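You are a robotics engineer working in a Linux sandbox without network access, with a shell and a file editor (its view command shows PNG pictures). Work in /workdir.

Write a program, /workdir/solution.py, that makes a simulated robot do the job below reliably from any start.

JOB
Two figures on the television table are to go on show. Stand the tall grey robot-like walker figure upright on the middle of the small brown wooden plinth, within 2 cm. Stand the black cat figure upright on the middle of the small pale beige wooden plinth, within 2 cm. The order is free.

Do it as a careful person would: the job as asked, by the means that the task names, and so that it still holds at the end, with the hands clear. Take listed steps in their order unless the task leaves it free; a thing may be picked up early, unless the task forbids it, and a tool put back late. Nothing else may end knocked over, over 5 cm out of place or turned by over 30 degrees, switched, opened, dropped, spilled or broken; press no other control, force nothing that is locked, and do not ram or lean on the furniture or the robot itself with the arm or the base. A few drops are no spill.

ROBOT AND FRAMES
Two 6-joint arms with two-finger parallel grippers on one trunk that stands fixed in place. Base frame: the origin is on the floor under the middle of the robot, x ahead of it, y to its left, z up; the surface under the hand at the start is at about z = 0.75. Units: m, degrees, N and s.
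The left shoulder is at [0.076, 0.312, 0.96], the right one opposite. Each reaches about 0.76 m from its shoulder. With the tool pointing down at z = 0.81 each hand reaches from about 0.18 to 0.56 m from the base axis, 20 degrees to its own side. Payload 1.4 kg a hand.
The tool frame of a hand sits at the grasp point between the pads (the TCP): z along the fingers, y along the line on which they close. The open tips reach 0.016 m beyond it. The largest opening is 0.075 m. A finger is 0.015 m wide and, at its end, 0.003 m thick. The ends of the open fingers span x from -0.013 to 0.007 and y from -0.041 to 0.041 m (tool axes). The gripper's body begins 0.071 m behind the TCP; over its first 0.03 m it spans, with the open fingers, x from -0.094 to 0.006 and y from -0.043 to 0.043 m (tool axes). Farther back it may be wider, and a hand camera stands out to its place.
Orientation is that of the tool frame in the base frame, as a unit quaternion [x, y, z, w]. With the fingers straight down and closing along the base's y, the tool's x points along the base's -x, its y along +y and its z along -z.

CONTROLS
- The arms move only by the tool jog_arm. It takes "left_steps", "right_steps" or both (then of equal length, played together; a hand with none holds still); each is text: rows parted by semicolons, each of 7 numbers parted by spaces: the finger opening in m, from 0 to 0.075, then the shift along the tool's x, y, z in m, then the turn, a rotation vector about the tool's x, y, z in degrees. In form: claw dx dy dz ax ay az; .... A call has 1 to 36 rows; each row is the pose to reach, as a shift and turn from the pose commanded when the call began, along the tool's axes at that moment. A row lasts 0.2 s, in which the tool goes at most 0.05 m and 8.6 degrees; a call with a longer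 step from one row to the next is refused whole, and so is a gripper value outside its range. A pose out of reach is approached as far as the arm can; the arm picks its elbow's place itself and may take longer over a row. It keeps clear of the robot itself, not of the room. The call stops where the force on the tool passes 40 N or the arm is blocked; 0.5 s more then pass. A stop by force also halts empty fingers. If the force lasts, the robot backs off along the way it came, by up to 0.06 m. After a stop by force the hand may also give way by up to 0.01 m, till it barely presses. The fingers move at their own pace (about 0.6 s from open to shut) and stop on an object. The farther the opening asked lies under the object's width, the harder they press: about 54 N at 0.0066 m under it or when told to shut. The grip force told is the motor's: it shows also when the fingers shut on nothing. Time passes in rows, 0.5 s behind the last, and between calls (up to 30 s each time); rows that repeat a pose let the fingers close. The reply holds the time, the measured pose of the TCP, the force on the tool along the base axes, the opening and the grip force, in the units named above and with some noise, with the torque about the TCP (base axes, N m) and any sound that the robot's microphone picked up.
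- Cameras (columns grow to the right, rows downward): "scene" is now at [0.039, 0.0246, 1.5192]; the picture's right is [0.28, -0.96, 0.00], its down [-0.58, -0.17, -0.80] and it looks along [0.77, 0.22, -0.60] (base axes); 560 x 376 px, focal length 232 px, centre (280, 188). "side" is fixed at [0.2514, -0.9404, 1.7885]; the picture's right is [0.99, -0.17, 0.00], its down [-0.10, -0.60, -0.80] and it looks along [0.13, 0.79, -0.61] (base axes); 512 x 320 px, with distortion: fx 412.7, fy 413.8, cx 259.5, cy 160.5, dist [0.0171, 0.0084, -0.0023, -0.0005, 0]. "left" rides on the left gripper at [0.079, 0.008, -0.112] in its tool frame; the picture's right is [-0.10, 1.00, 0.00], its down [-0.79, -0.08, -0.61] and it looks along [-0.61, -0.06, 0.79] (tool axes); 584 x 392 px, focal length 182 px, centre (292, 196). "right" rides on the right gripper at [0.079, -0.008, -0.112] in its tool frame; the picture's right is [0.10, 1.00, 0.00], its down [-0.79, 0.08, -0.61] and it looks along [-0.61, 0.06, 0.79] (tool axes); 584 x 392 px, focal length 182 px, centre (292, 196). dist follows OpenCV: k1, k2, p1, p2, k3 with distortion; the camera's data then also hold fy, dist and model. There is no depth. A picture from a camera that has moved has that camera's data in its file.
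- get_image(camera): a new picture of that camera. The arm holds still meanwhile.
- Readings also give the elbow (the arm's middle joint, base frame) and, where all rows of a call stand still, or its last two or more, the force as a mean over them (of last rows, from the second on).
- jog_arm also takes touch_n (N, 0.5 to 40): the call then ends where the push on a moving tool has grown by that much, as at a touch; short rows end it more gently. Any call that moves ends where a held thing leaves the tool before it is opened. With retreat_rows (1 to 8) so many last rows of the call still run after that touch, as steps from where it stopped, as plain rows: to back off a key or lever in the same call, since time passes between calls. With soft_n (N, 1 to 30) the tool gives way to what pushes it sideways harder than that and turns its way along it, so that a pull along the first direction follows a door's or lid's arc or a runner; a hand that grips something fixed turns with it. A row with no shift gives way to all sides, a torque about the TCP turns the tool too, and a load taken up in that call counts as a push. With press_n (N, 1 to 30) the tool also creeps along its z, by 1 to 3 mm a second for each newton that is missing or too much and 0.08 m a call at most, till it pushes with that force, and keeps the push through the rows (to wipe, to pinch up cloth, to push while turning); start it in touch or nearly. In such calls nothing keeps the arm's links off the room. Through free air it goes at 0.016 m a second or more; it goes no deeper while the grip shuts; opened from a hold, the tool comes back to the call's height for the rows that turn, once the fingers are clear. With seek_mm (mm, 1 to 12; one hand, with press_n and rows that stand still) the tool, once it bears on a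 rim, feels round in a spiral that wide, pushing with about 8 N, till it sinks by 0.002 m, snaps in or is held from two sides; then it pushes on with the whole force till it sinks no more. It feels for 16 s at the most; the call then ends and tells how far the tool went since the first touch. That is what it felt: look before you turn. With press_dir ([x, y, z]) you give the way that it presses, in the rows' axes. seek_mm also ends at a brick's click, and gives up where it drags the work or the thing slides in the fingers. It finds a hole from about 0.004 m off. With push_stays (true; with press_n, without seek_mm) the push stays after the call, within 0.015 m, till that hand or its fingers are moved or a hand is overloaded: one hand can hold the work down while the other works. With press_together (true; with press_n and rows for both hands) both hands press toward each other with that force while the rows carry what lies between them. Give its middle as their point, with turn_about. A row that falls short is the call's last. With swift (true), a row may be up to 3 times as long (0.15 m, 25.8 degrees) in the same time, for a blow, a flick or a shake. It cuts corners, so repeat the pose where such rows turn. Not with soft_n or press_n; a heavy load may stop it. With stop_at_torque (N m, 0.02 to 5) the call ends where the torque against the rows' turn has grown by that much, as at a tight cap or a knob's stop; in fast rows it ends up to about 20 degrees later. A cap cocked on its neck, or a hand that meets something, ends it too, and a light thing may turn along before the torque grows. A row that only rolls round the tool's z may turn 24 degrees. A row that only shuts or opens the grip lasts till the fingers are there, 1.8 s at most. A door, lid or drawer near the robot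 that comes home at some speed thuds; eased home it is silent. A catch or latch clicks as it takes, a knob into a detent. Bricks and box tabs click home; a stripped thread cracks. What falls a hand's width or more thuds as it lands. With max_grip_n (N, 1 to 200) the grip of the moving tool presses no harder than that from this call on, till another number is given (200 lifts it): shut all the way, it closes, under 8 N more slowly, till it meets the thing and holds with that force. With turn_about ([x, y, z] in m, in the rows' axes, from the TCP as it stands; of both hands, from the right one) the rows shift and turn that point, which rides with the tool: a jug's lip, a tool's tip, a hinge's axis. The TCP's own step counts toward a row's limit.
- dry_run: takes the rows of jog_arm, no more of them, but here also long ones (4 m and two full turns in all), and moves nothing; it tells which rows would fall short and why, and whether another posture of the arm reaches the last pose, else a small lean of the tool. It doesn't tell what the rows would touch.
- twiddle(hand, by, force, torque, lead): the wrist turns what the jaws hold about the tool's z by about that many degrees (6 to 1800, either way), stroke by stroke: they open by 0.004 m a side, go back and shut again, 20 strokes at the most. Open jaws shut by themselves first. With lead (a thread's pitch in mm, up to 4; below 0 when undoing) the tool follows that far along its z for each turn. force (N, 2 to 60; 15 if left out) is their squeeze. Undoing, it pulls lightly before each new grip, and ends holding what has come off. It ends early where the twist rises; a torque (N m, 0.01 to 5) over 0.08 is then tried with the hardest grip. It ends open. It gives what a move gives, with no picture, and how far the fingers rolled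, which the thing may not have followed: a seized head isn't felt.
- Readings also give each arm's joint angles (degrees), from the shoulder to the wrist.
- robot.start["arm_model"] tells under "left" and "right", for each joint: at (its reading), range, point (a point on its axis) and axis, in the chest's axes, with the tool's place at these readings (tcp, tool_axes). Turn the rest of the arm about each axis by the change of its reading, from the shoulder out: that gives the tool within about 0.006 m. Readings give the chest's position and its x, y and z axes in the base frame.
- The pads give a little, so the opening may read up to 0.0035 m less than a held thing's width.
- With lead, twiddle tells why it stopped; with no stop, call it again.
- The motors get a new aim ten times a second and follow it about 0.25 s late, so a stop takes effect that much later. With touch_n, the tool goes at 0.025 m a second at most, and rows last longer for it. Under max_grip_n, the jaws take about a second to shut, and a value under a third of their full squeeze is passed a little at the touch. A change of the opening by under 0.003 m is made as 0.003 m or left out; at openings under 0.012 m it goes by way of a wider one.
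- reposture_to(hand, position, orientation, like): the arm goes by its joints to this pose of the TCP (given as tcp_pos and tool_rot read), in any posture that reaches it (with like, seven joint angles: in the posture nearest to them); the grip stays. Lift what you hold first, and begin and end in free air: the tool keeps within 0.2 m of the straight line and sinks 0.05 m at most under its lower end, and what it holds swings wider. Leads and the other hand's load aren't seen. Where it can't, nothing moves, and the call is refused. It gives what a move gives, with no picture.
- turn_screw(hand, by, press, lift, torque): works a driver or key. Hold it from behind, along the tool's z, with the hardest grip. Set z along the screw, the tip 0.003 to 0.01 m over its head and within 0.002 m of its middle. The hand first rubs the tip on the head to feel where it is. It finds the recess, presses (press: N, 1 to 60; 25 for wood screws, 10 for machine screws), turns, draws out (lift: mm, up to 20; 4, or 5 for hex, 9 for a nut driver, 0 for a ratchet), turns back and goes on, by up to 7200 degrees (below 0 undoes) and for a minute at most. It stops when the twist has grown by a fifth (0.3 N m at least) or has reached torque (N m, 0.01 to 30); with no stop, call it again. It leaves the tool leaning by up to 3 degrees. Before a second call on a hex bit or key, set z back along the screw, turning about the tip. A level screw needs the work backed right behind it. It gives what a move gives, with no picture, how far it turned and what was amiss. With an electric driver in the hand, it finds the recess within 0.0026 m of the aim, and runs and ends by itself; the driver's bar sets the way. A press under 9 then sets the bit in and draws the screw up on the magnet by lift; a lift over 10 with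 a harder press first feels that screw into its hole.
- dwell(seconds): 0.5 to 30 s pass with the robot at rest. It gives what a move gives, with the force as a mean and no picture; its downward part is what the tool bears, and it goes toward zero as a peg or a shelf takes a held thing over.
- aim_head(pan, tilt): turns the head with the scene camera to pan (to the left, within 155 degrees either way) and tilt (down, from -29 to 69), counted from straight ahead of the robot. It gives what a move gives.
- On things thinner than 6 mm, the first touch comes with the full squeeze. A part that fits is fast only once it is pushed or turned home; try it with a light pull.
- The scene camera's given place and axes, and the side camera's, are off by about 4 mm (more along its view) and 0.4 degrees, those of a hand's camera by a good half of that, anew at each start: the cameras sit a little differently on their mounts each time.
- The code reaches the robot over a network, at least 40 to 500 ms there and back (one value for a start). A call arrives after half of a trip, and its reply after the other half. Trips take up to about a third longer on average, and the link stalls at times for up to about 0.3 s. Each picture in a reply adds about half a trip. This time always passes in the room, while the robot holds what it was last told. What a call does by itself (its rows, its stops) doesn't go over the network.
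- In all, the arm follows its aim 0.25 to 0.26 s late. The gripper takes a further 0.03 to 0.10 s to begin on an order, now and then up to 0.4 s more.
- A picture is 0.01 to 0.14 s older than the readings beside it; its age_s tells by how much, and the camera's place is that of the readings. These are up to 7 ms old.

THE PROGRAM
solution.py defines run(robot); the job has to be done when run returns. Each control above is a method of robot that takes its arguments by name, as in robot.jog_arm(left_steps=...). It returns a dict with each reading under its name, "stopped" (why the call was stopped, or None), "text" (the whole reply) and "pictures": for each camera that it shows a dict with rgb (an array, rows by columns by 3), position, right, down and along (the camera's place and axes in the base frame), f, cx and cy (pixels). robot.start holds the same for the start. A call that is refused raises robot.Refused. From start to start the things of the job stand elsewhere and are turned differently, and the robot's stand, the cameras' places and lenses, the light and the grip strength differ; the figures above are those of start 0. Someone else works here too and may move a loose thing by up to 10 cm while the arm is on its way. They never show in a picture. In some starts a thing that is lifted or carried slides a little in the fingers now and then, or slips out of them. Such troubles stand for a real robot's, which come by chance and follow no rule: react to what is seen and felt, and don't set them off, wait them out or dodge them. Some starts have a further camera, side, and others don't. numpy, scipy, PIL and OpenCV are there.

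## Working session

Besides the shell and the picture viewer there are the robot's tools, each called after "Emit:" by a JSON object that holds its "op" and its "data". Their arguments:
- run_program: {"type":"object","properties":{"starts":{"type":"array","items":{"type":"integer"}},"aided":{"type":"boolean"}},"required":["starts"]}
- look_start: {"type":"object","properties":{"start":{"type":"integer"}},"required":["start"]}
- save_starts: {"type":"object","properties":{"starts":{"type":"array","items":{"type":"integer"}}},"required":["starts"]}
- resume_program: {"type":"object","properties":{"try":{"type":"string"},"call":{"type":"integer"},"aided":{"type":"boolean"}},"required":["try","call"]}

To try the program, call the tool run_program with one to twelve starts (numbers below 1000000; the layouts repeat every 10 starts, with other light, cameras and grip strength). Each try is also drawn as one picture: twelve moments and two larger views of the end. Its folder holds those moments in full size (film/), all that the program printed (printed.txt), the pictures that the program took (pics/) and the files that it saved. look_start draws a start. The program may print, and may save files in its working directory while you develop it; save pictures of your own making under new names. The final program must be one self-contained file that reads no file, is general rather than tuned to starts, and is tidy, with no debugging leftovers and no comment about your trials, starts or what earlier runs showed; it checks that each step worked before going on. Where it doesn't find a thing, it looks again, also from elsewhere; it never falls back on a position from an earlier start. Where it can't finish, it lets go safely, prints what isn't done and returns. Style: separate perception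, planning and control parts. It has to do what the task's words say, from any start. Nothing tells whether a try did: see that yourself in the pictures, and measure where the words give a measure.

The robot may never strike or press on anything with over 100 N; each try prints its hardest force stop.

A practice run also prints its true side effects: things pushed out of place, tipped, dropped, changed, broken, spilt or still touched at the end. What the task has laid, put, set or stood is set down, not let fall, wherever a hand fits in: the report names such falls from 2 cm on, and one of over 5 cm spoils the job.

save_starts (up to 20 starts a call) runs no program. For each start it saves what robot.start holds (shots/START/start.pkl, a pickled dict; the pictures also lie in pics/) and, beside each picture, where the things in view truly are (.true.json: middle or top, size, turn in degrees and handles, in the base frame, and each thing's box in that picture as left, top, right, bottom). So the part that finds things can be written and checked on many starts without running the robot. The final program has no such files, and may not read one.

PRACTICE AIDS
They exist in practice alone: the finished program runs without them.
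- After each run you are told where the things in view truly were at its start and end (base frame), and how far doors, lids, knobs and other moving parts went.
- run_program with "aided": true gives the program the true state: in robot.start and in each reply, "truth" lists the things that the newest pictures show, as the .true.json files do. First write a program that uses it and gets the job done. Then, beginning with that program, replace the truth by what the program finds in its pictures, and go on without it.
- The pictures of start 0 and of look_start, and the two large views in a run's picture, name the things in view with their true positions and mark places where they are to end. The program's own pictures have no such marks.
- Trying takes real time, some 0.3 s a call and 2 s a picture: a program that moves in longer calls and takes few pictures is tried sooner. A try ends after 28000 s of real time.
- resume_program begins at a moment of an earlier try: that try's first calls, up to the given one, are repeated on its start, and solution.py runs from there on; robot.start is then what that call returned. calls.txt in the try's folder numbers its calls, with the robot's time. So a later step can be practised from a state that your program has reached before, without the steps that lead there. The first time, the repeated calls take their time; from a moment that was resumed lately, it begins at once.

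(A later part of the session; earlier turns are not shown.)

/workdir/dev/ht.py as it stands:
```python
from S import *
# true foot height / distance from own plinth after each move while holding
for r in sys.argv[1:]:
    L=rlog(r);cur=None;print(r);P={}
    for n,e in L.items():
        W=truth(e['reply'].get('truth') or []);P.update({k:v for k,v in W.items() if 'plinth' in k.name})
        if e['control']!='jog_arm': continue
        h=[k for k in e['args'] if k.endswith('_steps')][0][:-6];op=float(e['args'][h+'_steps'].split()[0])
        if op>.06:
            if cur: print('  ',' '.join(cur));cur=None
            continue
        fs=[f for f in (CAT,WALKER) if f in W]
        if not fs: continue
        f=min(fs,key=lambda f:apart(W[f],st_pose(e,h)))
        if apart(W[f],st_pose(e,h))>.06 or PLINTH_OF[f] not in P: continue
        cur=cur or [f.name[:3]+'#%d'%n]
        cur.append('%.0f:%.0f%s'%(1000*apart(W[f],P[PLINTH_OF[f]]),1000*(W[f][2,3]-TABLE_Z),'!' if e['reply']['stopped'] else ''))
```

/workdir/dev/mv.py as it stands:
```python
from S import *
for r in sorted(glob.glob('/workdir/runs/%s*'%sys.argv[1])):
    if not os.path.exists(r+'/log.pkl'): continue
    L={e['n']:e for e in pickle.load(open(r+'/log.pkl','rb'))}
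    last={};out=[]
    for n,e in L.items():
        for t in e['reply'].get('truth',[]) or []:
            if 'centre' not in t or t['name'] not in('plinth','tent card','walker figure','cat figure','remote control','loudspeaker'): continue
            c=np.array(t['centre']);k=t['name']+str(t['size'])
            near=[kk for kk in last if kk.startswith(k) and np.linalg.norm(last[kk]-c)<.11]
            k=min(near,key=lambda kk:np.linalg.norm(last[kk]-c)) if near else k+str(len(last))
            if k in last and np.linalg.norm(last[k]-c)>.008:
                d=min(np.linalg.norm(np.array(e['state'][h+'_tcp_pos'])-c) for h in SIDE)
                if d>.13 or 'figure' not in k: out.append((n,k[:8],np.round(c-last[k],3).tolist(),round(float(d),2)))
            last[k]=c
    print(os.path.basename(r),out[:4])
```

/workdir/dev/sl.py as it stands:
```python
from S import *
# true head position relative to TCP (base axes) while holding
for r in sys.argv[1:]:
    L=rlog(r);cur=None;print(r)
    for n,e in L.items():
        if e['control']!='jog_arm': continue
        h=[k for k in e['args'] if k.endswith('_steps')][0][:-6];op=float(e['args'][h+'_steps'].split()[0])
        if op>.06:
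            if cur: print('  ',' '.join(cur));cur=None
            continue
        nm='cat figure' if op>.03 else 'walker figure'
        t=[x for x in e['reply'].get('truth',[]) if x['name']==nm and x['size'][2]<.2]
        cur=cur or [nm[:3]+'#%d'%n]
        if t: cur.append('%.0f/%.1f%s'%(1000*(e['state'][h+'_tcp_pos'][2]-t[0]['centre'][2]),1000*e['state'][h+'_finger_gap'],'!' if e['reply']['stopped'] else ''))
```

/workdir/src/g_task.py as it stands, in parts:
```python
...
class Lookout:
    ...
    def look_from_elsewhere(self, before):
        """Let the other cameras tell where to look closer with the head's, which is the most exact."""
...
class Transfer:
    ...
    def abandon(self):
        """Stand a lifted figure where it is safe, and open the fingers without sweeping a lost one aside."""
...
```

Emit:
{"op": "run_program", "data": {"starts": [1,12,13,20,21,22,23,24,25,26,27,28], "aided": true}}

```text
start 1: the program ran to its end; ended at 836 s after 490 calls; force stops 0; side effects: none; picture: runs/016_start1/film.png
truly, at the start (base frame, m): walker figure middle [0.69, -0.055, 1.049], turned -100.0 degrees; plinth middle [0.42, 0.1, 0.966], turned 0.0 degrees; cat figure middle [0.562, -0.116, 1.032], turned 118.0 degrees; plinth middle [0.395, -0.114, 0.966], turned 17.0 degrees; tent card middle [0.525, 0.23, 0.978], turned -35.0 degrees; tent card middle [0.437, 0.49, 0.987], turned -35.0 degrees; sticky note pad middle [0.325, -0.61, 0.753], turned -70.0 degrees; remote control power key middle [0.514, -0.277, 0.976], slid to -0.0 (shut 0.0, open 0.003); walker figure middle [0.398, 0.649, 1.059], turned -70.0 degrees; remote control input key middle [0.551, -0.284, 0.976], slid to -0.0 (shut 0.0, open 0.003); remote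 control louder key middle [0.585, -0.29, 0.976], slid to -0.0 (shut 0.0, open 0.003); sticky note pad middle [0.322, -0.72, 0.753], turned -115.0 degrees; remote control middle [0.585, -0.29, 0.963], turned 80.0 degrees; remote control quieter key middle [0.619, -0.296, 0.976], slid to -0.0 (shut 0.0, open 0.003); disc mailer middle [0.455, -0.69, 0.756], turned 2.0 degrees; television middle [0.643, 0.48, 1.266], turned -70.0 degrees
truly, at the end (base frame, m): walker figure middle [0.702, -0.057, 1.049], turned -113.0 degrees; plinth middle [0.42, 0.1, 0.966], turned 0.0 degrees; cat figure middle [0.397, -0.113, 1.054], turned 142.0 degrees; plinth middle [0.395, -0.114, 0.966], turned 17.0 degrees; tent card middle [0.437, 0.49, 0.987], turned -35.0 degrees; walker figure middle [0.398, 0.649, 1.059], turned -70.0 degrees; television middle [0.643, 0.48, 1.266], turned -70.0 degrees; remote control power key middle [0.514, -0.277, 0.976], slid to -0.0 (shut 0.0, open 0.003); remote control input key middle [0.551, -0.284, 0.976], slid to -0.0 (shut 0.0, open 0.003); tent card middle [0.525, 0.23, 0.978], turned -35.0 degrees; remote control louder key middle [0.585, -0.29, 0.976], slid to -0.0 (shut 0.0, open 0.003); remote control middle [0.585, -0.29, 0.963], turned 80.0 degrees; remote control quieter key middle [0.619, -0.296, 0.976], slid to -0.0 (shut 0.0, open 0.003)
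truly, parts that move: remote control power key slides from 0 (shut) to 3 (open) mm: -0 at the start, -0 to -0 on the way, -0 at the end; remote control input key slides from 0 (shut) to 3 (open) mm: -0 at the start, -0 to -0 on the way, -0 at the end; remote control louder key slides from 0 (shut) to 3 (open) mm: -0 at the start, -0 to -0 on the way, -0 at the end; remote control quieter key slides from 0 (shut) to 3 (open) mm: -0 at the start, -0 to -0 on the way, -0 at the end; television speaker volume knob turns from 0 (shut) to 270 (open) degrees: 135 at the start, 135 to 135 on the way, 135 at the end; television power key slides from 0 (shut) to 3 (open) mm: -0 at the start, -0 to -0 on the way, -0 at the end
 reach there.
Setback: the left arm can't reach there.
Setback: the left arm can't reach there.
Setback: the left arm can't reach there.
Setback: the left arm can't reach there.
Setback: the left arm can't reach there.
Setback: the left arm can't reach there.
Setback: the left arm can't reach there.
Setback: the left arm can't reach there.
Setback: the left arm can't reach there.
Setback: the left arm can't reach there.
Setback: the left arm can't reach there.
Setback: the left arm can't reach there.
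Setback: the left arm can't reach there.
Setback: the left arm can't reach there.
Setback: the left arm can't reach there.
Setback: the left arm can't reach there.
Setback: the left arm can't reach there.
Setback: the left arm can't reach there.
Setback: the left arm can't reach there.
Setback: the left arm can't reach there.
Not done: the walker isn't seen on the middle of the brown plinth. | calls 490 cpu 112 wall 2151

start 12: the program ran to its end; ended at 215 s after 184 calls; force stops 0; side effects: none; picture: runs/016_start12/film.png
truly, at the start (base frame, m): walker figure middle [0.69, 0.045, 1.049], turned -100.0 degrees; plinth middle [0.42, 0.2, 0.966], turned 0.0 degrees; cat figure middle [0.577, 0.001, 1.032], turned -127.0 degrees; plinth middle [0.466, 0.01, 0.966], turned -114.0 degrees; sticky note pad middle [0.325, -0.51, 0.753], turned -70.0 degrees; disc mailer middle [0.455, -0.59, 0.756], turned 2.0 degrees; tent card middle [0.437, 0.59, 0.987], turned -35.0 degrees; sticky note pad middle [0.322, -0.62, 0.753], turned -115.0 degrees; remote control power key middle [0.514, -0.177, 0.976], slid to -0.0 (shut 0.0, open 0.003); remote control input key middle [0.551, -0.184, 0.976], slid to -0.0 (shut 0.0, open 0.003); remote control middle [0.585, -0.19, 0.963], turned 80.0 degrees; remote control louder key middle [0.585, -0.19, 0.976], slid to -0.0 (shut 0.0, open 0.003); tent card middle [0.525, 0.33, 0.978], turned -35.0 degrees; remote control quieter key middle [0.619, -0.196, 0.976], slid to -0.0 (shut 0.0, open 0.003); walker figure middle [0.398, 0.749, 1.059], turned -70.0 degrees; audio mixer mic pan knob middle [0.408, -0.73, 0.791], turned to 135.0 degrees (shut 0.0, open 270.0)
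truly, at the end (base frame, m): walker figure middle [0.426, 0.2, 1.071], turned -87.0 degrees; plinth middle [0.42, 0.2, 0.966], turned 0.0 degrees; cat figure middle [0.466, 0.007, 1.054], turned -127.0 degrees; plinth middle [0.466, 0.01, 0.966], turned -114.0 degrees; tent card middle [0.437, 0.59, 0.987], turned -35.0 degrees; tent card middle [0.525, 0.33, 0.978], turned -35.0 degrees; walker figure middle [0.398, 0.749, 1.059], turned -70.0 degrees; television middle [0.643, 0.58, 1.266], turned -70.0 degrees
truly, parts that move: remote control power key slides from 0 (shut) to 3 (open) mm: -0 at the start, -0 to -0 on the way, -0 at the end; remote control input key slides from 0 (shut) to 3 (open) mm: -0 at the start, -0 to -0 on the way, -0 at the end; remote control louder key slides from 0 (shut) to 3 (open) mm: -0 at the start, -0 to -0 on the way, -0 at the end; remote control quieter key slides from 0 (shut) to 3 (open) mm: -0 at the start, -0 to -0 on the way, -0 at the end; audio mixer mic pan knob turns from 0 (shut) to 270 (open) degrees: 135 at the start, 135 to 135 on the way, 135 at the end; audio mixer mic bass knob turns from 0 (shut) to 270 (open) degrees: 135 at the start, 135 to 135 on the way, 135 at the end; audio mixer mic treble knob turns from 0 (shut) to 270 (open) degrees: 135 at the start, 135 to 135 on the way, 135 at the end; television speaker volume knob turns from 0 (shut) to 270 (open) degrees: 135 at the start, 135 to 135 on the way, 135 at the end
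#84 t100   ! stopped stopped in row 4 (left hand): the held thing left the tool; the commanded pose is now the measured one
Setback: the fingers don't hold the walker.
#113 t139   ! stopped stopped in row 4 (left hand): the held thing left the tool; the commanded pose is now the measured one
Setback: the fingers don't hold the walker. | calls 184 cpu 26 wall 774

start 13: the program ran to its end; ended at 115 s after 118 calls; force stops 0; side effects: none; picture: runs/016_start13/film.png
truly, at the start (base frame, m): walker figure middle [0.69, 0.095, 1.049], turned -100.0 degrees; plinth middle [0.42, 0.25, 0.966], turned 0.0 degrees; cat figure middle [0.536, 0.022, 1.032], turned -82.0 degrees; plinth middle [0.419, 0.063, 0.966], turned 84.0 degrees; sticky note pad middle [0.325, -0.46, 0.753], turned -70.0 degrees; remote control power key middle [0.514, -0.127, 0.976], slid to -0.0 (shut 0.0, open 0.003); remote control input key middle [0.551, -0.134, 0.976], slid to -0.0 (shut 0.0, open 0.003); remote control middle [0.585, -0.14, 0.963], turned 80.0 degrees; remote control louder key middle [0.585, -0.14, 0.976], slid to -0.0 (shut 0.0, open 0.003); tent card middle [0.437, 0.64, 0.987], turned -35.0 degrees; disc mailer middle [0.455, -0.54, 0.756], turned 2.0 degrees; remote control quieter key middle [0.619, -0.146, 0.976], slid to -0.0 (shut 0.0, open 0.003); tent card middle [0.525, 0.38, 0.978], turned -35.0 degrees; sticky note pad middle [0.322, -0.57, 0.753], turned -115.0 degrees; walker figure middle [0.398, 0.799, 1.059], turned -70.0 degrees; television speaker volume knob middle [0.692, -0.131, 1.09], turned to 135.0 degrees (shut 0.0, open 270.0)
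truly, at the end (base frame, m): walker figure middle [0.425, 0.254, 1.071], turned -78.0 degrees; plinth middle [0.42, 0.25, 0.966], turned 0.0 degrees; cat figure middle [0.42, 0.066, 1.054], turned -101.0 degrees; plinth middle [0.419, 0.063, 0.966], turned 84.0 degrees; tent card middle [0.437, 0.64, 0.987], turned -35.0 degrees; tent card middle [0.525, 0.38, 0.978], turned -35.0 degrees; television middle [0.643, 0.63, 1.266], turned -70.0 degrees; walker figure middle [0.398, 0.799, 1.059], turned -70.0 degrees
truly, parts that move: remote control power key slides from 0 (shut) to 3 (open) mm: -0 at the start, -0 to -0 on the way, -0 at the end; remote control input key slides from 0 (shut) to 3 (open) mm: -0 at the start, -0 to -0 on the way, -0 at the end; remote control louder key slides from 0 (shut) to 3 (open) mm: -0 at the start, -0 to -0 on the way, -0 at the end; remote control quieter key slides from 0 (shut) to 3 (open) mm: -0 at the start, -0 to -0 on the way, -0 at the end; television speaker volume knob turns from 0 (shut) to 270 (open) degrees: 135 at the start, 135 to 135 on the way, 135 at the end; television power key slides from 0 (shut) to 3 (open) mm: -0 at the start, -0 to -0 on the way, -0 at the end
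 | calls 118 cpu 16 wall 403

start 20: the program ran to its end; ended at 124 s after 122 calls; force stops 0; side effects: none; picture: runs/016_start20/film.png
truly, at the start (base frame, m): walker figure middle [0.69, 0.145, 1.049], turned -100.0 degrees; plinth middle [0.42, 0.3, 0.966], turned 0.0 degrees; cat figure middle [0.566, 0.108, 1.032], turned 70.0 degrees; plinth middle [0.453, 0.077, 0.966], turned -15.0 degrees; sticky note pad middle [0.325, -0.41, 0.753], turned -70.0 degrees; disc mailer middle [0.455, -0.49, 0.756], turned 2.0 degrees; sticky note pad middle [0.322, -0.52, 0.753], turned -115.0 degrees; remote control power key middle [0.514, -0.077, 0.976], slid to -0.0 (shut 0.0, open 0.003); remote control input key middle [0.551, -0.084, 0.976], slid to -0.0 (shut 0.0, open 0.003); remote control middle [0.585, -0.09, 0.963], turned 80.0 degrees; remote control louder key middle [0.585, -0.09, 0.976], slid to -0.0 (shut 0.0, open 0.003); tent card middle [0.525, 0.43, 0.978], turned -35.0 degrees; tent card middle [0.437, 0.69, 0.987], turned -35.0 degrees; remote control quieter key middle [0.619, -0.096, 0.976], slid to -0.0 (shut 0.0, open 0.003); audio mixer mic pan knob middle [0.408, -0.63, 0.791], turned to 135.0 degrees (shut 0.0, open 270.0); audio mixer mic level knob middle [0.383, -0.63, 0.788], turned to 0.0 degrees (shut 0.0, open 270.0)
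truly, at the end (base frame, m): walker figure middle [0.423, 0.301, 1.071], turned -74.0 degrees; plinth middle [0.42, 0.3, 0.966], turned 0.0 degrees; cat figure middle [0.456, 0.081, 1.054], turned 53.0 degrees; plinth middle [0.453, 0.077, 0.966], turned -15.0 degrees; tent card middle [0.525, 0.43, 0.978], turned -35.0 degrees; tent card middle [0.437, 0.69, 0.987], turned -35.0 degrees; television middle [0.643, 0.68, 1.266], turned -70.0 degrees
truly, parts that move: remote control power key slides from 0 (shut) to 3 (open) mm: -0 at the start, -0 to -0 on the way, -0 at the end; remote control input key slides from 0 (shut) to 3 (open) mm: -0 at the start, -0 to -0 on the way, -0 at the end; remote control louder key slides from 0 (shut) to 3 (open) mm: -0 at the start, -0 to -0 on the way, -0 at the end; remote control quieter key slides from 0 (shut) to 3 (open) mm: -0 at the start, -0 to -0 on the way, -0 at the end; audio mixer mic pan knob turns from 0 (shut) to 270 (open) degrees: 135 at the start, 135 to 135 on the way, 135 at the end; audio mixer mic level knob turns from 0 (shut) to 270 (open) degrees: 0 at the start, 0 to 0 on the way, 0 at the end; audio mixer mic bass knob turns from 0 (shut) to 270 (open) degrees: 135 at the start, 135 to 135 on the way, 135 at the end; audio mixer mic treble knob turns from 0 (shut) to 270 (open) degrees: 135 at the start, 135 to 135 on the way, 135 at the end
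 | calls 122 cpu 19 wall 418

start 21: the program ran to its end; ended at 125 s after 122 calls; force stops 0; side effects: none; picture: runs/016_start21/film.png
truly, at the start (base frame, m): walker figure middle [0.69, -0.055, 1.049], turned -100.0 degrees; plinth middle [0.42, 0.1, 0.966], turned 0.0 degrees; cat figure middle [0.562, -0.116, 1.032], turned 118.0 degrees; plinth middle [0.395, -0.114, 0.966], turned 17.0 degrees; tent card middle [0.437, 0.49, 0.987], turned -35.0 degrees; tent card middle [0.525, 0.23, 0.978], turned -35.0 degrees; sticky note pad middle [0.325, -0.61, 0.753], turned -70.0 degrees; walker figure middle [0.398, 0.649, 1.059], turned -70.0 degrees; remote control input key middle [0.551, -0.284, 0.976], slid to -0.0 (shut 0.0, open 0.003); remote control louder key middle [0.585, -0.29, 0.976], slid to -0.0 (shut 0.0, open 0.003); sticky note pad middle [0.322, -0.72, 0.753], turned -115.0 degrees; remote control middle [0.585, -0.29, 0.963], turned 80.0 degrees; remote control quieter key middle [0.619, -0.296, 0.976], slid to -0.0 (shut 0.0, open 0.003); disc mailer middle [0.455, -0.69, 0.756], turned 2.0 degrees; television middle [0.643, 0.48, 1.266], turned -70.0 degrees
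truly, at the end (base frame, m): walker figure middle [0.422, 0.101, 1.071], turned -102.0 degrees; plinth middle [0.42, 0.1, 0.966], turned 0.0 degrees; cat figure middle [0.396, -0.112, 1.054], turned 120.0 degrees; plinth middle [0.395, -0.114, 0.966], turned 17.0 degrees; tent card middle [0.437, 0.49, 0.987], turned -35.0 degrees; walker figure middle [0.398, 0.649, 1.059], turned -70.0 degrees; television middle [0.643, 0.48, 1.266], turned -70.0 degrees; remote control power key middle [0.514, -0.277, 0.976], slid to -0.0 (shut 0.0, open 0.003); remote control input key middle [0.551, -0.284, 0.976], slid to -0.0 (shut 0.0, open 0.003); tent card middle [0.525, 0.23, 0.978], turned -35.0 degrees; remote control louder key middle [0.585, -0.29, 0.976], slid to -0.0 (shut 0.0, open 0.003); remote control middle [0.585, -0.29, 0.963], turned 80.0 degrees; remote control quieter key middle [0.619, -0.296, 0.976], slid to -0.0 (shut 0.0, open 0.003)
truly, parts that move: remote control input key slides from 0 (shut) to 3 (open) mm: -0 at the start, -0 to -0 on the way, -0 at the end; remote control louder key slides from 0 (shut) to 3 (open) mm: -0 at the start, -0 to -0 on the way, -0 at the end; remote control quieter key slides from 0 (shut) to 3 (open) mm: -0 at the start, -0 to -0 on the way, -0 at the end; television speaker volume knob turns from 0 (shut) to 270 (open) degrees: 135 at the start, 135 to 135 on the way, 135 at the end; television power key slides from 0 (shut) to 3 (open) mm: -0 at the start, -0 to -0 on the way, -0 at the end; remote control power key slides from 0 (shut) to 3 (open) mm: -0 at the start, -0 to -0 on the way, -0 at the end
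 | calls 122 cpu 15 wall 415

start 22: the program ran to its end; ended at 192 s after 189 calls; force stops 0; side effects: none; picture: runs/016_start22/film.png
truly, at the start (base frame, m): walker figure middle [0.69, 0.045, 1.049], turned -100.0 degrees; plinth middle [0.42, 0.2, 0.966], turned 0.0 degrees; cat figure middle [0.577, 0.001, 1.032], turned -127.0 degrees; plinth middle [0.466, 0.01, 0.966], turned -114.0 degrees; sticky note pad middle [0.325, -0.51, 0.753], turned -70.0 degrees; disc mailer middle [0.455, -0.59, 0.756], turned 2.0 degrees; tent card middle [0.437, 0.59, 0.987], turned -35.0 degrees; sticky note pad middle [0.322, -0.62, 0.753], turned -115.0 degrees; remote control power key middle [0.514, -0.177, 0.976], slid to -0.0 (shut 0.0, open 0.003); remote control input key middle [0.551, -0.184, 0.976], slid to -0.0 (shut 0.0, open 0.003); remote control middle [0.585, -0.19, 0.963], turned 80.0 degrees; remote control louder key middle [0.585, -0.19, 0.976], slid to -0.0 (shut 0.0, open 0.003); tent card middle [0.525, 0.33, 0.978], turned -35.0 degrees; walker figure middle [0.398, 0.749, 1.059], turned -70.0 degrees; remote control quieter key middle [0.619, -0.196, 0.976], slid to -0.0 (shut 0.0, open 0.003); audio mixer mic pan knob middle [0.408, -0.73, 0.791], turned to 135.0 degrees (shut 0.0, open 270.0)
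truly, at the end (base frame, m): walker figure middle [0.426, 0.2, 1.071], turned -68.0 degrees; plinth middle [0.42, 0.2, 0.966], turned 0.0 degrees; cat figure middle [0.464, 0.011, 1.054], turned -126.0 degrees; plinth middle [0.466, 0.01, 0.966], turned -113.0 degrees; tent card middle [0.437, 0.59, 0.987], turned -35.0 degrees; tent card middle [0.525, 0.33, 0.978], turned -35.0 degrees; walker figure middle [0.398, 0.749, 1.059], turned -70.0 degrees; television middle [0.643, 0.58, 1.266], turned -70.0 degrees; remote control power key middle [0.514, -0.177, 0.976], slid to -0.0 (shut 0.0, open 0.003)
truly, parts that move: remote control power key slides from 0 (shut) to 3 (open) mm: -0 at the start, -0 to -0 on the way, -0 at the end; remote control input key slides from 0 (shut) to 3 (open) mm: -0 at the start, -0 to -0 on the way, -0 at the end; remote control louder key slides from 0 (shut) to 3 (open) mm: -0 at the start, -0 to -0 on the way, -0 at the end; remote control quieter key slides from 0 (shut) to 3 (open) mm: -0 at the start, -0 to -0 on the way, -0 at the end; audio mixer mic pan knob turns from 0 (shut) to 270 (open) degrees: 135 at the start, 135 to 135 on the way, 135 at the end; audio mixer mic bass knob turns from 0 (shut) to 270 (open) degrees: 135 at the start, 135 to 135 on the way, 135 at the end; audio mixer mic treble knob turns from 0 (shut) to 270 (open) degrees: 135 at the start, 135 to 135 on the way, 135 at the end; television speaker volume knob turns from 0 (shut) to 270 (open) degrees: 135 at the start, 135 to 135 on the way, 135 at the end
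#79 t86   ! stopped stopped in row 4 (left hand): the held thing left the tool; the commanded pose is now the measured one
Setback: the fingers don't hold the walker.
#109 t120   ! stopped stopped in row 4 (left hand): the held thing left the tool; the commanded pose is now the measured one
Setback: the fingers don't hold the walker. | calls 189 cpu 25 wall 678

start 23: the program ran to its end; ended at 133 s after 129 calls; force stops 0; side effects: none; picture: runs/016_start23/film.png
truly, at the start (base frame, m): walker figure middle [0.69, 0.095, 1.049], turned -100.0 degrees; plinth middle [0.42, 0.25, 0.966], turned 0.0 degrees; cat figure middle [0.536, 0.022, 1.032], turned -82.0 degrees; plinth middle [0.419, 0.063, 0.966], turned 84.0 degrees; sticky note pad middle [0.325, -0.46, 0.753], turned -70.0 degrees; remote control power key middle [0.514, -0.127, 0.976], slid to -0.0 (shut 0.0, open 0.003); remote control input key middle [0.551, -0.134, 0.976], slid to -0.0 (shut 0.0, open 0.003); remote control middle [0.585, -0.14, 0.963], turned 80.0 degrees; remote control louder key middle [0.585, -0.14, 0.976], slid to -0.0 (shut 0.0, open 0.003); tent card middle [0.437, 0.64, 0.987], turned -35.0 degrees; disc mailer middle [0.455, -0.54, 0.756], turned 2.0 degrees; remote control quieter key middle [0.619, -0.146, 0.976], slid to -0.0 (shut 0.0, open 0.003); tent card middle [0.525, 0.38, 0.978], turned -35.0 degrees; sticky note pad middle [0.322, -0.57, 0.753], turned -115.0 degrees; walker figure middle [0.398, 0.799, 1.059], turned -70.0 degrees; television speaker volume knob middle [0.692, -0.131, 1.09], turned to 135.0 degrees (shut 0.0, open 270.0)
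truly, at the end (base frame, m): walker figure middle [0.426, 0.25, 1.071], turned -92.0 degrees; plinth middle [0.42, 0.25, 0.966], turned 0.0 degrees; cat figure middle [0.422, 0.059, 1.054], turned -59.0 degrees; plinth middle [0.419, 0.063, 0.966], turned 84.0 degrees; tent card middle [0.437, 0.64, 0.987], turned -35.0 degrees; tent card middle [0.525, 0.38, 0.978], turned -35.0 degrees; television middle [0.643, 0.63, 1.266], turned -70.0 degrees; walker figure middle [0.398, 0.799, 1.059], turned -70.0 degrees
truly, parts that move: remote control power key slides from 0 (shut) to 3 (open) mm: -0 at the start, -0 to -0 on the way, -0 at the end; remote control input key slides from 0 (shut) to 3 (open) mm: -0 at the start, -0 to -0 on the way, -0 at the end; remote control louder key slides from 0 (shut) to 3 (open) mm: -0 at the start, -0 to -0 on the way, -0 at the end; remote control quieter key slides from 0 (shut) to 3 (open) mm: -0 at the start, -0 to -0 on the way, -0 at the end; television speaker volume knob turns from 0 (shut) to 270 (open) degrees: 135 at the start, 135 to 135 on the way, 135 at the end; television power key slides from 0 (shut) to 3 (open) mm: -0 at the start, -0 to -0 on the way, -0 at the end
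 | calls 129 cpu 17 wall 488

start 24: the program ran to its end; ended at 123 s after 115 calls; force stops 0; side effects: none; picture: runs/016_start24/film.png
truly, at the start (base frame, m): walker figure middle [0.69, 0.045, 1.049], turned -100.0 degrees; plinth middle [0.42, 0.2, 0.966], turned 0.0 degrees; cat figure middle [0.488, -0.085, 1.032], turned 147.0 degrees; plinth middle [0.433, 0.015, 0.966], turned -1.0 degrees; sticky note pad middle [0.325, -0.51, 0.753], turned -70.0 degrees; disc mailer middle [0.455, -0.59, 0.756], turned 2.0 degrees; tent card middle [0.437, 0.59, 0.987], turned -35.0 degrees; sticky note pad middle [0.322, -0.62, 0.753], turned -115.0 degrees; remote control power key middle [0.514, -0.177, 0.976], slid to -0.0 (shut 0.0, open 0.003); remote control input key middle [0.551, -0.184, 0.976], slid to -0.0 (shut 0.0, open 0.003); remote control middle [0.585, -0.19, 0.963], turned 80.0 degrees; remote control louder key middle [0.585, -0.19, 0.976], slid to -0.0 (shut 0.0, open 0.003); tent card middle [0.525, 0.33, 0.978], turned -35.0 degrees; walker figure middle [0.398, 0.749, 1.059], turned -70.0 degrees; remote control quieter key middle [0.619, -0.196, 0.976], slid to -0.0 (shut 0.0, open 0.003); audio mixer mic level knob middle [0.383, -0.73, 0.788], turned to 0.0 degrees (shut 0.0, open 270.0)
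truly, at the end (base frame, m): walker figure middle [0.422, 0.2, 1.071], turned -95.0 degrees; plinth middle [0.42, 0.2, 0.966], turned 0.0 degrees; cat figure middle [0.431, 0.019, 1.054], turned 160.0 degrees; plinth middle [0.433, 0.015, 0.966], turned -1.0 degrees; tent card middle [0.437, 0.59, 0.987], turned -35.0 degrees; tent card middle [0.525, 0.33, 0.978], turned -35.0 degrees; walker figure middle [0.398, 0.749, 1.059], turned -70.0 degrees; television middle [0.643, 0.58, 1.266], turned -70.0 degrees
truly, parts that move: remote control power key slides from 0 (shut) to 3 (open) mm: -0 at the start, -0 to -0 on the way, -0 at the end; remote control input key slides from 0 (shut) to 3 (open) mm: -0 at the start, -0 to -0 on the way, -0 at the end; remote control louder key slides from 0 (shut) to 3 (open) mm: -0 at the start, -0 to -0 on the way, -0 at the end; remote control quieter key slides from 0 (shut) to 3 (open) mm: -0 at the start, -0 to -0 on the way, -0 at the end; audio mixer mic level knob turns from 0 (shut) to 270 (open) degrees: 0 at the start, 0 to 0 on the way, 0 at the end; audio mixer mic pan knob turns from 0 (shut) to 270 (open) degrees: 135 at the start, 135 to 135 on the way, 135 at the end; audio mixer mic bass knob turns from 0 (shut) to 270 (open) degrees: 135 at the start, 135 to 135 on the way, 135 at the end; television speaker volume knob turns from 0 (shut) to 270 (open) degrees: 135 at the start, 135 to 135 on the way, 135 at the end
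 | calls 115 cpu 16 wall 403

start 25: the program ran to its end; ended at 125 s after 109 calls; force stops 0; side effects: none; picture: runs/016_start25/film.png
truly, at the start (base frame, m): walker figure middle [0.69, 0.045, 1.049], turned -100.0 degrees; plinth middle [0.42, 0.2, 0.966], turned 0.0 degrees; cat figure middle [0.555, 0.007, 1.032], turned 178.0 degrees; plinth middle [0.459, 0.008, 0.966], turned 64.0 degrees; sticky note pad middle [0.325, -0.51, 0.753], turned -70.0 degrees; disc mailer middle [0.455, -0.59, 0.756], turned 2.0 degrees; tent card middle [0.437, 0.59, 0.987], turned -35.0 degrees; sticky note pad middle [0.322, -0.62, 0.753], turned -115.0 degrees; remote control power key middle [0.514, -0.177, 0.976], slid to -0.0 (shut 0.0, open 0.003); remote control input key middle [0.551, -0.184, 0.976], slid to -0.0 (shut 0.0, open 0.003); remote control middle [0.585, -0.19, 0.963], turned 80.0 degrees; remote control louder key middle [0.585, -0.19, 0.976], slid to -0.0 (shut 0.0, open 0.003); walker figure middle [0.398, 0.749, 1.059], turned -70.0 degrees; tent card middle [0.525, 0.33, 0.978], turned -35.0 degrees; remote control quieter key middle [0.619, -0.196, 0.976], slid to -0.0 (shut 0.0, open 0.003); audio mixer mic pan knob middle [0.408, -0.73, 0.791], turned to 135.0 degrees (shut 0.0, open 270.0)
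truly, at the end (base frame, m): walker figure middle [0.422, 0.201, 1.071], turned -81.0 degrees; plinth middle [0.42, 0.2, 0.966], turned 0.0 degrees; cat figure middle [0.461, 0.01, 1.054], turned -163.0 degrees; plinth middle [0.459, 0.008, 0.966], turned 64.0 degrees; tent card middle [0.437, 0.59, 0.987], turned -35.0 degrees; tent card middle [0.525, 0.33, 0.978], turned -35.0 degrees; walker figure middle [0.398, 0.749, 1.059], turned -70.0 degrees; television middle [0.643, 0.58, 1.266], turned -70.0 degrees; remote control power key middle [0.514, -0.177, 0.976], slid to -0.0 (shut 0.0, open 0.003)
truly, parts that move: remote control power key slides from 0 (shut) to 3 (open) mm: -0 at the start, -0 to -0 on the way, -0 at the end; remote control input key slides from 0 (shut) to 3 (open) mm: -0 at the start, -0 to -0 on the way, -0 at the end; remote control louder key slides from 0 (shut) to 3 (open) mm: -0 at the start, -0 to -0 on the way, -0 at the end; remote control quieter key slides from 0 (shut) to 3 (open) mm: -0 at the start, -0 to -0 on the way, -0 at the end; audio mixer mic pan knob turns from 0 (shut) to 270 (open) degrees: 135 at the start, 135 to 135 on the way, 135 at the end; audio mixer mic bass knob turns from 0 (shut) to 270 (open) degrees: 135 at the start, 135 to 135 on the way, 135 at the end; audio mixer mic treble knob turns from 0 (shut) to 270 (open) degrees: 135 at the start, 135 to 135 on the way, 135 at the end; television speaker volume knob turns from 0 (shut) to 270 (open) degrees: 135 at the start, 135 to 135 on the way, 135 at the end
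 | calls 109 cpu 15 wall 399

start 26: the program ran to its end; ended at 482 s after 347 calls; force stops 0; side effects: none; picture: runs/016_start26/film.png
truly, at the start (base frame, m): walker figure middle [0.702, 0.008, 1.049], turned -2.0 degrees; plinth middle [0.42, 0.2, 0.966], turned 0.0 degrees; cat figure middle [0.559, -0.078, 1.032], turned 159.0 degrees; plinth middle [0.446, 0.023, 0.966], turned 34.0 degrees; sticky note pad middle [0.325, -0.51, 0.753], turned -70.0 degrees; disc mailer middle [0.455, -0.59, 0.756], turned 2.0 degrees; tent card middle [0.437, 0.59, 0.987], turned -35.0 degrees; sticky note pad middle [0.322, -0.62, 0.753], turned -115.0 degrees; remote control power key middle [0.514, -0.177, 0.976], slid to -0.0 (shut 0.0, open 0.003); remote control input key middle [0.551, -0.184, 0.976], slid to -0.0 (shut 0.0, open 0.003); remote control middle [0.585, -0.19, 0.963], turned 80.0 degrees; remote control louder key middle [0.585, -0.19, 0.976], slid to -0.0 (shut 0.0, open 0.003); tent card middle [0.525, 0.33, 0.978], turned -35.0 degrees; walker figure middle [0.398, 0.749, 1.059], turned -70.0 degrees; audio mixer mic level knob middle [0.383, -0.73, 0.788], turned to 0.0 degrees (shut 0.0, open 270.0); audio mixer mic pan knob middle [0.408, -0.73, 0.791], turned to 135.0 degrees (shut 0.0, open 270.0)
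truly, at the end (base frame, m): walker figure middle [0.418, 0.199, 1.071], turned 27.0 degrees; plinth middle [0.42, 0.2, 0.966], turned 0.0 degrees; cat figure middle [0.444, 0.026, 1.054], turned 175.0 degrees; plinth middle [0.446, 0.023, 0.966], turned 34.0 degrees; tent card middle [0.437, 0.59, 0.987], turned -35.0 degrees; tent card middle [0.525, 0.33, 0.978], turned -35.0 degrees; walker figure middle [0.398, 0.749, 1.059], turned -70.0 degrees; television middle [0.643, 0.58, 1.266], turned -70.0 degrees
truly, parts that move: remote control power key slides from 0 (shut) to 3 (open) mm: -0 at the start, -0 to -0 on the way, -0 at the end; remote control input key slides from 0 (shut) to 3 (open) mm: -0 at the start, -0 to -0 on the way, -0 at the end; remote control louder key slides from 0 (shut) to 3 (open) mm: -0 at the start, -0 to -0 on the way, -0 at the end; audio mixer mic level knob turns from 0 (shut) to 270 (open) degrees: 0 at the start, 0 to 0 on the way, 0 at the end; audio mixer mic pan knob turns from 0 (shut) to 270 (open) degrees: 135 at the start, 135 to 135 on the way, 135 at the end; remote control quieter key slides from 0 (shut) to 3 (open) mm: -0 at the start, -0 to -0 on the way, -0 at the end; audio mixer mic bass knob turns from 0 (shut) to 270 (open) degrees: 135 at the start, 135 to 135 on the way, 135 at the end; television speaker volume knob turns from 0 (shut) to 270 (open) degrees: 135 at the start, 135 to 135 on the way, 135 at the end
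t39   ! stopped stopped in row 2 (left hand): the arm was blocked (hand on something outside); the commanded pose is now the measured one
Setback: the left arm didn't get through: stopped in row 2 (left hand): the arm was blocked (hand on something outside); the commanded pose is now the
Setback: the left hand doesn't see the walker.
Setback: the left arm can't reach there.
Setback: the left hand doesn't see the walker.
Setback: the left arm can't reach there.
Setback: the left hand doesn't see the walker.
Setback: the left hand doesn't see the walker.
#195 t297   ! stopped stopped in row 2 (left hand): the arm was blocked (hand on something outside); the commanded pose is now the measured one
Setback: the left arm didn't get through: stopped in row 2 (left hand): the arm was blocked (hand on something outside); the commanded pose is now the
Setback: the left hand doesn't see the walker. | calls 347 cpu 71 wall 1517

start 27: the program ran to its end; ended at 140 s after 106 calls; force stops 0; side effects: none; picture: runs/016_start27/film.png
truly, at the start (base frame, m): walker figure middle [0.69, -0.055, 1.049], turned -100.0 degrees; plinth middle [0.42, 0.1, 0.966], turned 0.0 degrees; cat figure middle [0.531, -0.09, 1.032], turned 1.0 degrees; plinth middle [0.428, -0.124, 0.966], turned 17.0 degrees; tent card middle [0.525, 0.23, 0.978], turned -35.0 degrees; tent card middle [0.437, 0.49, 0.987], turned -35.0 degrees; sticky note pad middle [0.325, -0.61, 0.753], turned -70.0 degrees; remote control power key middle [0.514, -0.277, 0.976], slid to -0.0 (shut 0.0, open 0.003); walker figure middle [0.398, 0.649, 1.059], turned -70.0 degrees; remote control input key middle [0.551, -0.284, 0.976], slid to -0.0 (shut 0.0, open 0.003); sticky note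 pad middle [0.322, -0.72, 0.753], turned -115.0 degrees; remote control louder key middle [0.585, -0.29, 0.976], slid to -0.0 (shut 0.0, open 0.003); remote control middle [0.585, -0.29, 0.963], turned 80.0 degrees; disc mailer middle [0.455, -0.69, 0.756], turned 2.0 degrees; remote control quieter key middle [0.619, -0.296, 0.976], slid to -0.0 (shut 0.0, open 0.003); television middle [0.643, 0.48, 1.266], turned -70.0 degrees
truly, at the end (base frame, m): walker figure middle [0.421, 0.102, 1.071], turned -100.0 degrees; plinth middle [0.42, 0.1, 0.966], turned 0.0 degrees; cat figure middle [0.43, -0.118, 1.054], turned 6.0 degrees; plinth middle [0.428, -0.124, 0.966], turned 17.0 degrees; tent card middle [0.437, 0.49, 0.987], turned -35.0 degrees; walker figure middle [0.398, 0.649, 1.059], turned -70.0 degrees; television middle [0.643, 0.48, 1.266], turned -70.0 degrees; remote control power key middle [0.514, -0.277, 0.976], slid to -0.0 (shut 0.0, open 0.003); tent card middle [0.525, 0.23, 0.978], turned -35.0 degrees; remote control input key middle [0.551, -0.284, 0.976], slid to -0.0 (shut 0.0, open 0.003); remote control louder key middle [0.585, -0.29, 0.976], slid to -0.0 (shut 0.0, open 0.003); remote control middle [0.585, -0.29, 0.963], turned 80.0 degrees
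truly, parts that move: remote control power key slides from 0 (shut) to 3 (open) mm: -0 at the start, -0 to -0 on the way, -0 at the end; remote control input key slides from 0 (shut) to 3 (open) mm: -0 at the start, -0 to -0 on the way, -0 at the end; remote control louder key slides from 0 (shut) to 3 (open) mm: -0 at the start, -0 to -0 on the way, -0 at the end; remote control quieter key slides from 0 (shut) to 3 (open) mm: -0 at the start, -0 to -0 on the way, -0 at the end; television speaker volume knob turns from 0 (shut) to 270 (open) degrees: 135 at the start, 135 to 135 on the way, 135 at the end
 | calls 106 cpu 16 wall 439

start 28: the program ran to its end; ended at 164 s after 129 calls; force stops 0; side effects: none; picture: runs/016_start28/film.png
truly, at the start (base frame, m): walker figure middle [0.69, -0.055, 1.049], turned -100.0 degrees; plinth middle [0.42, 0.1, 0.966], turned 0.0 degrees; cat figure middle [0.562, -0.104, 1.032], turned 144.0 degrees; plinth middle [0.413, -0.113, 0.966], turned -20.0 degrees; tent card middle [0.437, 0.49, 0.987], turned -35.0 degrees; tent card middle [0.525, 0.23, 0.978], turned -35.0 degrees; sticky note pad middle [0.325, -0.61, 0.753], turned -70.0 degrees; walker figure middle [0.398, 0.649, 1.059], turned -70.0 degrees; remote control input key middle [0.551, -0.284, 0.976], slid to -0.0 (shut 0.0, open 0.003); sticky note pad middle [0.322, -0.72, 0.753], turned -115.0 degrees; remote control louder key middle [0.585, -0.29, 0.976], slid to -0.0 (shut 0.0, open 0.003); remote control middle [0.585, -0.29, 0.963], turned 80.0 degrees; disc mailer middle [0.455, -0.69, 0.756], turned 2.0 degrees; remote control quieter key middle [0.619, -0.296, 0.976], slid to -0.0 (shut 0.0, open 0.003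); television middle [0.643, 0.48, 1.266], turned -70.0 degrees
truly, at the end (base frame, m): walker figure middle [0.42, 0.097, 1.071], turned -105.0 degrees; plinth middle [0.42, 0.099, 0.966], turned -1.0 degrees; cat figure middle [0.415, -0.115, 1.054], turned 142.0 degrees; plinth middle [0.413, -0.113, 0.966], turned -20.0 degrees; tent card middle [0.437, 0.49, 0.987], turned -35.0 degrees; walker figure middle [0.398, 0.649, 1.059], turned -70.0 degrees; television middle [0.643, 0.48, 1.266], turned -70.0 degrees; remote control power key middle [0.514, -0.277, 0.976], slid to -0.0 (shut 0.0, open 0.003); remote control input key middle [0.551, -0.284, 0.976], slid to -0.0 (shut 0.0, open 0.003); tent card middle [0.525, 0.23, 0.978], turned -35.0 degrees; remote control louder key middle [0.585, -0.29, 0.976], slid to -0.0 (shut 0.0, open 0.003); remote control middle [0.585, -0.29, 0.963], turned 80.0 degrees
truly, parts that move: remote control input key slides from 0 (shut) to 3 (open) mm: -0 at the start, -0 to -0 on the way, -0 at the end; remote control louder key slides from 0 (shut) to 3 (open) mm: -0 at the start, -0 to -0 on the way, -0 at the end; remote control quieter key slides from 0 (shut) to 3 (open) mm: -0 at the start, -0 to -0 on the way, -0 at the end; television speaker volume knob turns from 0 (shut) to 270 (open) degrees: 135 at the start, 135 to 135 on the way, 135 at the end; remote control power key slides from 0 (shut) to 3 (open) mm: -0 at the start, -0 to -0 on the way, -0 at the end
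 | calls 129 cpu 17 wall 493
```

```bash
cd /workdir
cd dev; sed -i "s/nm='cat figure' if op>.03 else/nm='cat figure' if op>.028 else/" sl.py; python3 sl.py 016_start1 016_start12 016_start13 016_start22 | grep -v "wal" | cut -c1-200; python3 mv.py 016 | grep -v '\[\]' | cut -c1-200; cd ..; grep -n -v "fit scene\|search" runs/016_start1/trace.txt | sed -n '/PLAN walker/,$p' | head -42 | cut -c1-170
```

```text
016_start1
   cat#21 15/46.5 15/46.5 16/46.5 17/46.5 16/46.5 16/46.5 17/46.2 16/46.2 17/46.2 17/46.2 18/46.2 17/46.2 16/46.2 16/46.2
016_start12
   cat#24 19/42.6 20/42.6 38/43.0 39/43.0 38/43.0 39/43.0 38/43.0 38/43.0 38/43.0 38/43.0 38/43.0 38/43.0 38/43.0 37/43.0
016_start13
   cat#27 21/44.9 21/44.9 22/44.1 22/44.1 20/44.1 19/44.1 20/44.1 20/44.1 20/44.1 19/44.1 19/44.1 19/44.1 18/44.1
016_start22
   cat#32 9/41.9 9/41.9 10/41.9 9/41.9 10/41.9 9/41.9 9/41.9 9/41.9 9/41.9 9/41.9 8/41.9 8/41.9 8/41.9
016_start1 [(92, 'walker f', [-0.005, 0.016, -0.006], 0.14)]
016_start12 [(84, 'walker f', [-0.029, 0.025, -0.023], 0.16), (113, 'walker f', [-0.011, 0.001, 0.0], 0.14)]
016_start22 [(79, 'walker f', [-0.012, 0.004, -0.001], 0.13), (109, 'walker f', [-0.027, 0.002, -0.016], 0.15)]
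016_start26 [(197, 'walker f', [-0.007, -0.023, -0.005], 0.15)]
92:#56 t73 PLAN walker left cost 1.4 pitch -6 az -30
93:#56 t73 Transfer.take
97:#60 t85   go (2 calls) left at [600 -7 1125] off [-1 0 1] 0.5deg J3 91 lag [-2 8 3 -7 -2 -0] F [1 -1 3]
101:#62 t85    fit left walker score 1.94 shown 0.45 at [692 -64 974] d [1 -5 19] lean 4.8 err [2 -9 19] tilt 0
102:#64 t89   go (2 calls) left at [641 -29 1143] off [0 -0 -0] 0.2deg J3 76 lag [-2 8 -6 2 -3 5] F [-5 3 -1]
106:#66 t89    fit left walker score 1.83 shown 0.21 at [695 -68 973] d [3 -4 -1] lean 6.3 err [5 -13 18] tilt 0
107:#68 t94   go (2 calls) left at [688 -56 1143] off [1 1 1] 0.2deg J3 50 lag [-1 8 -2 1 -1 -2] F [-2 1 0]
108:#69 t94    fit left walker score 1.69 shown 0.07 at [691 -70 968] d [-3 -2 -5] lean 5.6 err [1 -15 13] tilt 0
109:#70 t95   go (1 calls) left at [691 -57 1136] off [1 1 -1] 0.2deg J3 50 lag [-1 7 -4 -2 -1 -1] F [-4 2 0]
110:#71 t95    fit left walker score 1.54 shown 0.09 at [692 -73 969] d [1 -2 0] lean 6.4 err [2 -18 14] tilt 0
111:#72 t98   set_fingers (1 calls) gap 0.0351 at [690 -58 1138]
112:#73 t98    fit left walker score 1.69 shown 0.08 at [691 -71 970] d [-1 1 2] lean 5.9 err [-0 -18 14] tilt 1
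113:#73 t98 Transfer.lift
114:#76 t103   ! stopped stopped in row 2 (left hand): the arm was blocked; the commanded pose is now the measured one
115:#77 t103    fit left walker score 1.90 shown 0.08 at [663 -51 975] d [-5 7 2] lean 4.5 err [-11 -7 17] tilt 5
116:#79 t107   ! stopped stopped in row 3 (left hand): the arm was blocked; the commanded pose is now the measured one
117:Setback: the left arm didn't get through: stopped in row 3 (left hand): the arm was blocked; the commanded pose is now the measured one.
118:#79 t107 Transfer.abandon
119:#81 t110   go (2 calls) left at [692 -57 1163] off [1 1 -1] 0.4deg J3 41 lag [-1 -34 -10 -63 -3 1] F [-14 8 -7]
120:#84 t114   ! stopped stopped in row 1 (left hand): the arm was blocked; the commanded pose is now the measured one
121:Setback: the left arm didn't get through: stopped in row 1 (left hand): the arm was blocked; the commanded pose is now the measured one.
122:#87 t117   lower (3 calls) [0 40] -> True at [691 -58 1137]
123:#89 t120   set_fingers (1 calls) gap 0.0744 at [691 -59 1126]
124:#92 t124   go (3 calls) left at [622 -20 1156] off [-0 -0 0] 0.3deg J3 81 lag [0 -30 22 -62 -2 -1] F [5 -2 0]
125:#94 t127   go (2 calls) left at [598 -4 1227] off [2 -1 0] 0.3deg J3 75 lag [1 -43 32 -61 1 0] F [-3 1 -4]
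126:#96 t134   park (2 calls) left
133:#98 t135 PLAN walker left cost 3.3 pitch -6 az -29
134:#98 t135 Transfer.take
137:#102 t148   go (2 calls) left at [613 -11 1124] off [-1 -1 -0] 0.2deg J3 88 lag [-0 8 1 -2 -2 3] F [-2 2 1]
141:#104 t148    fit left walker score 1.95 shown 0.52 at [711 -70 977] d [7 -9 22] lean 4.5 err [8 -13 22] tilt 0
142:#106 t152   go (2 calls) left at [660 -37 1146] off [1 0 0] 0.1deg J3 62 lag [3 6 -5 6 5 -3] F [-12 8 -4]
146:#108 t152    fit left walker score 1.67 shown 0.29 at [713 -75 974] d [2 -5 -3] lean 6.3 err [10 -18 19] tilt 0
147:Setback: the left arm can't reach there.
148:#108 t152 Transfer.abandon
149:#110 t156   go (2 calls) left at [590 3 1177] off [-0 1 1] 0.2deg J3 86 lag [-2 -9 10 -10 -4 3] F [7 -4 2]
150:#112 t159   go (2 calls) left at [563 16 1247] off [-1 -1 1] 0.2deg J3 78 lag [3 -9 -0 0 3 1] F [1 1 -2]
151:#114 t166   park (2 calls) left
158:#116 t167 PLAN walker left cost 4.3 pitch -6 az -29
159:#116 t167 Transfer.take
163:#120 t180   go (2 calls) left at [614 -10 1124] off [0 0 -0] 0.3deg J3 87 lag [2 6 5 -8 4 2] F [-0 1 2]
167:#122 t180    fit left walker score 1.90 shown 0.50 at [710 -70 976] d [6 -9 21] lean 4.8 err [7 -13 21] tilt 0
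168:#123 t183   go (1 calls) left at [657 -34 1144] off [-0 1 -1] 0.4deg J3 64 lag [2 9 -10 8 1 -2] F [-11 7 -3]
```

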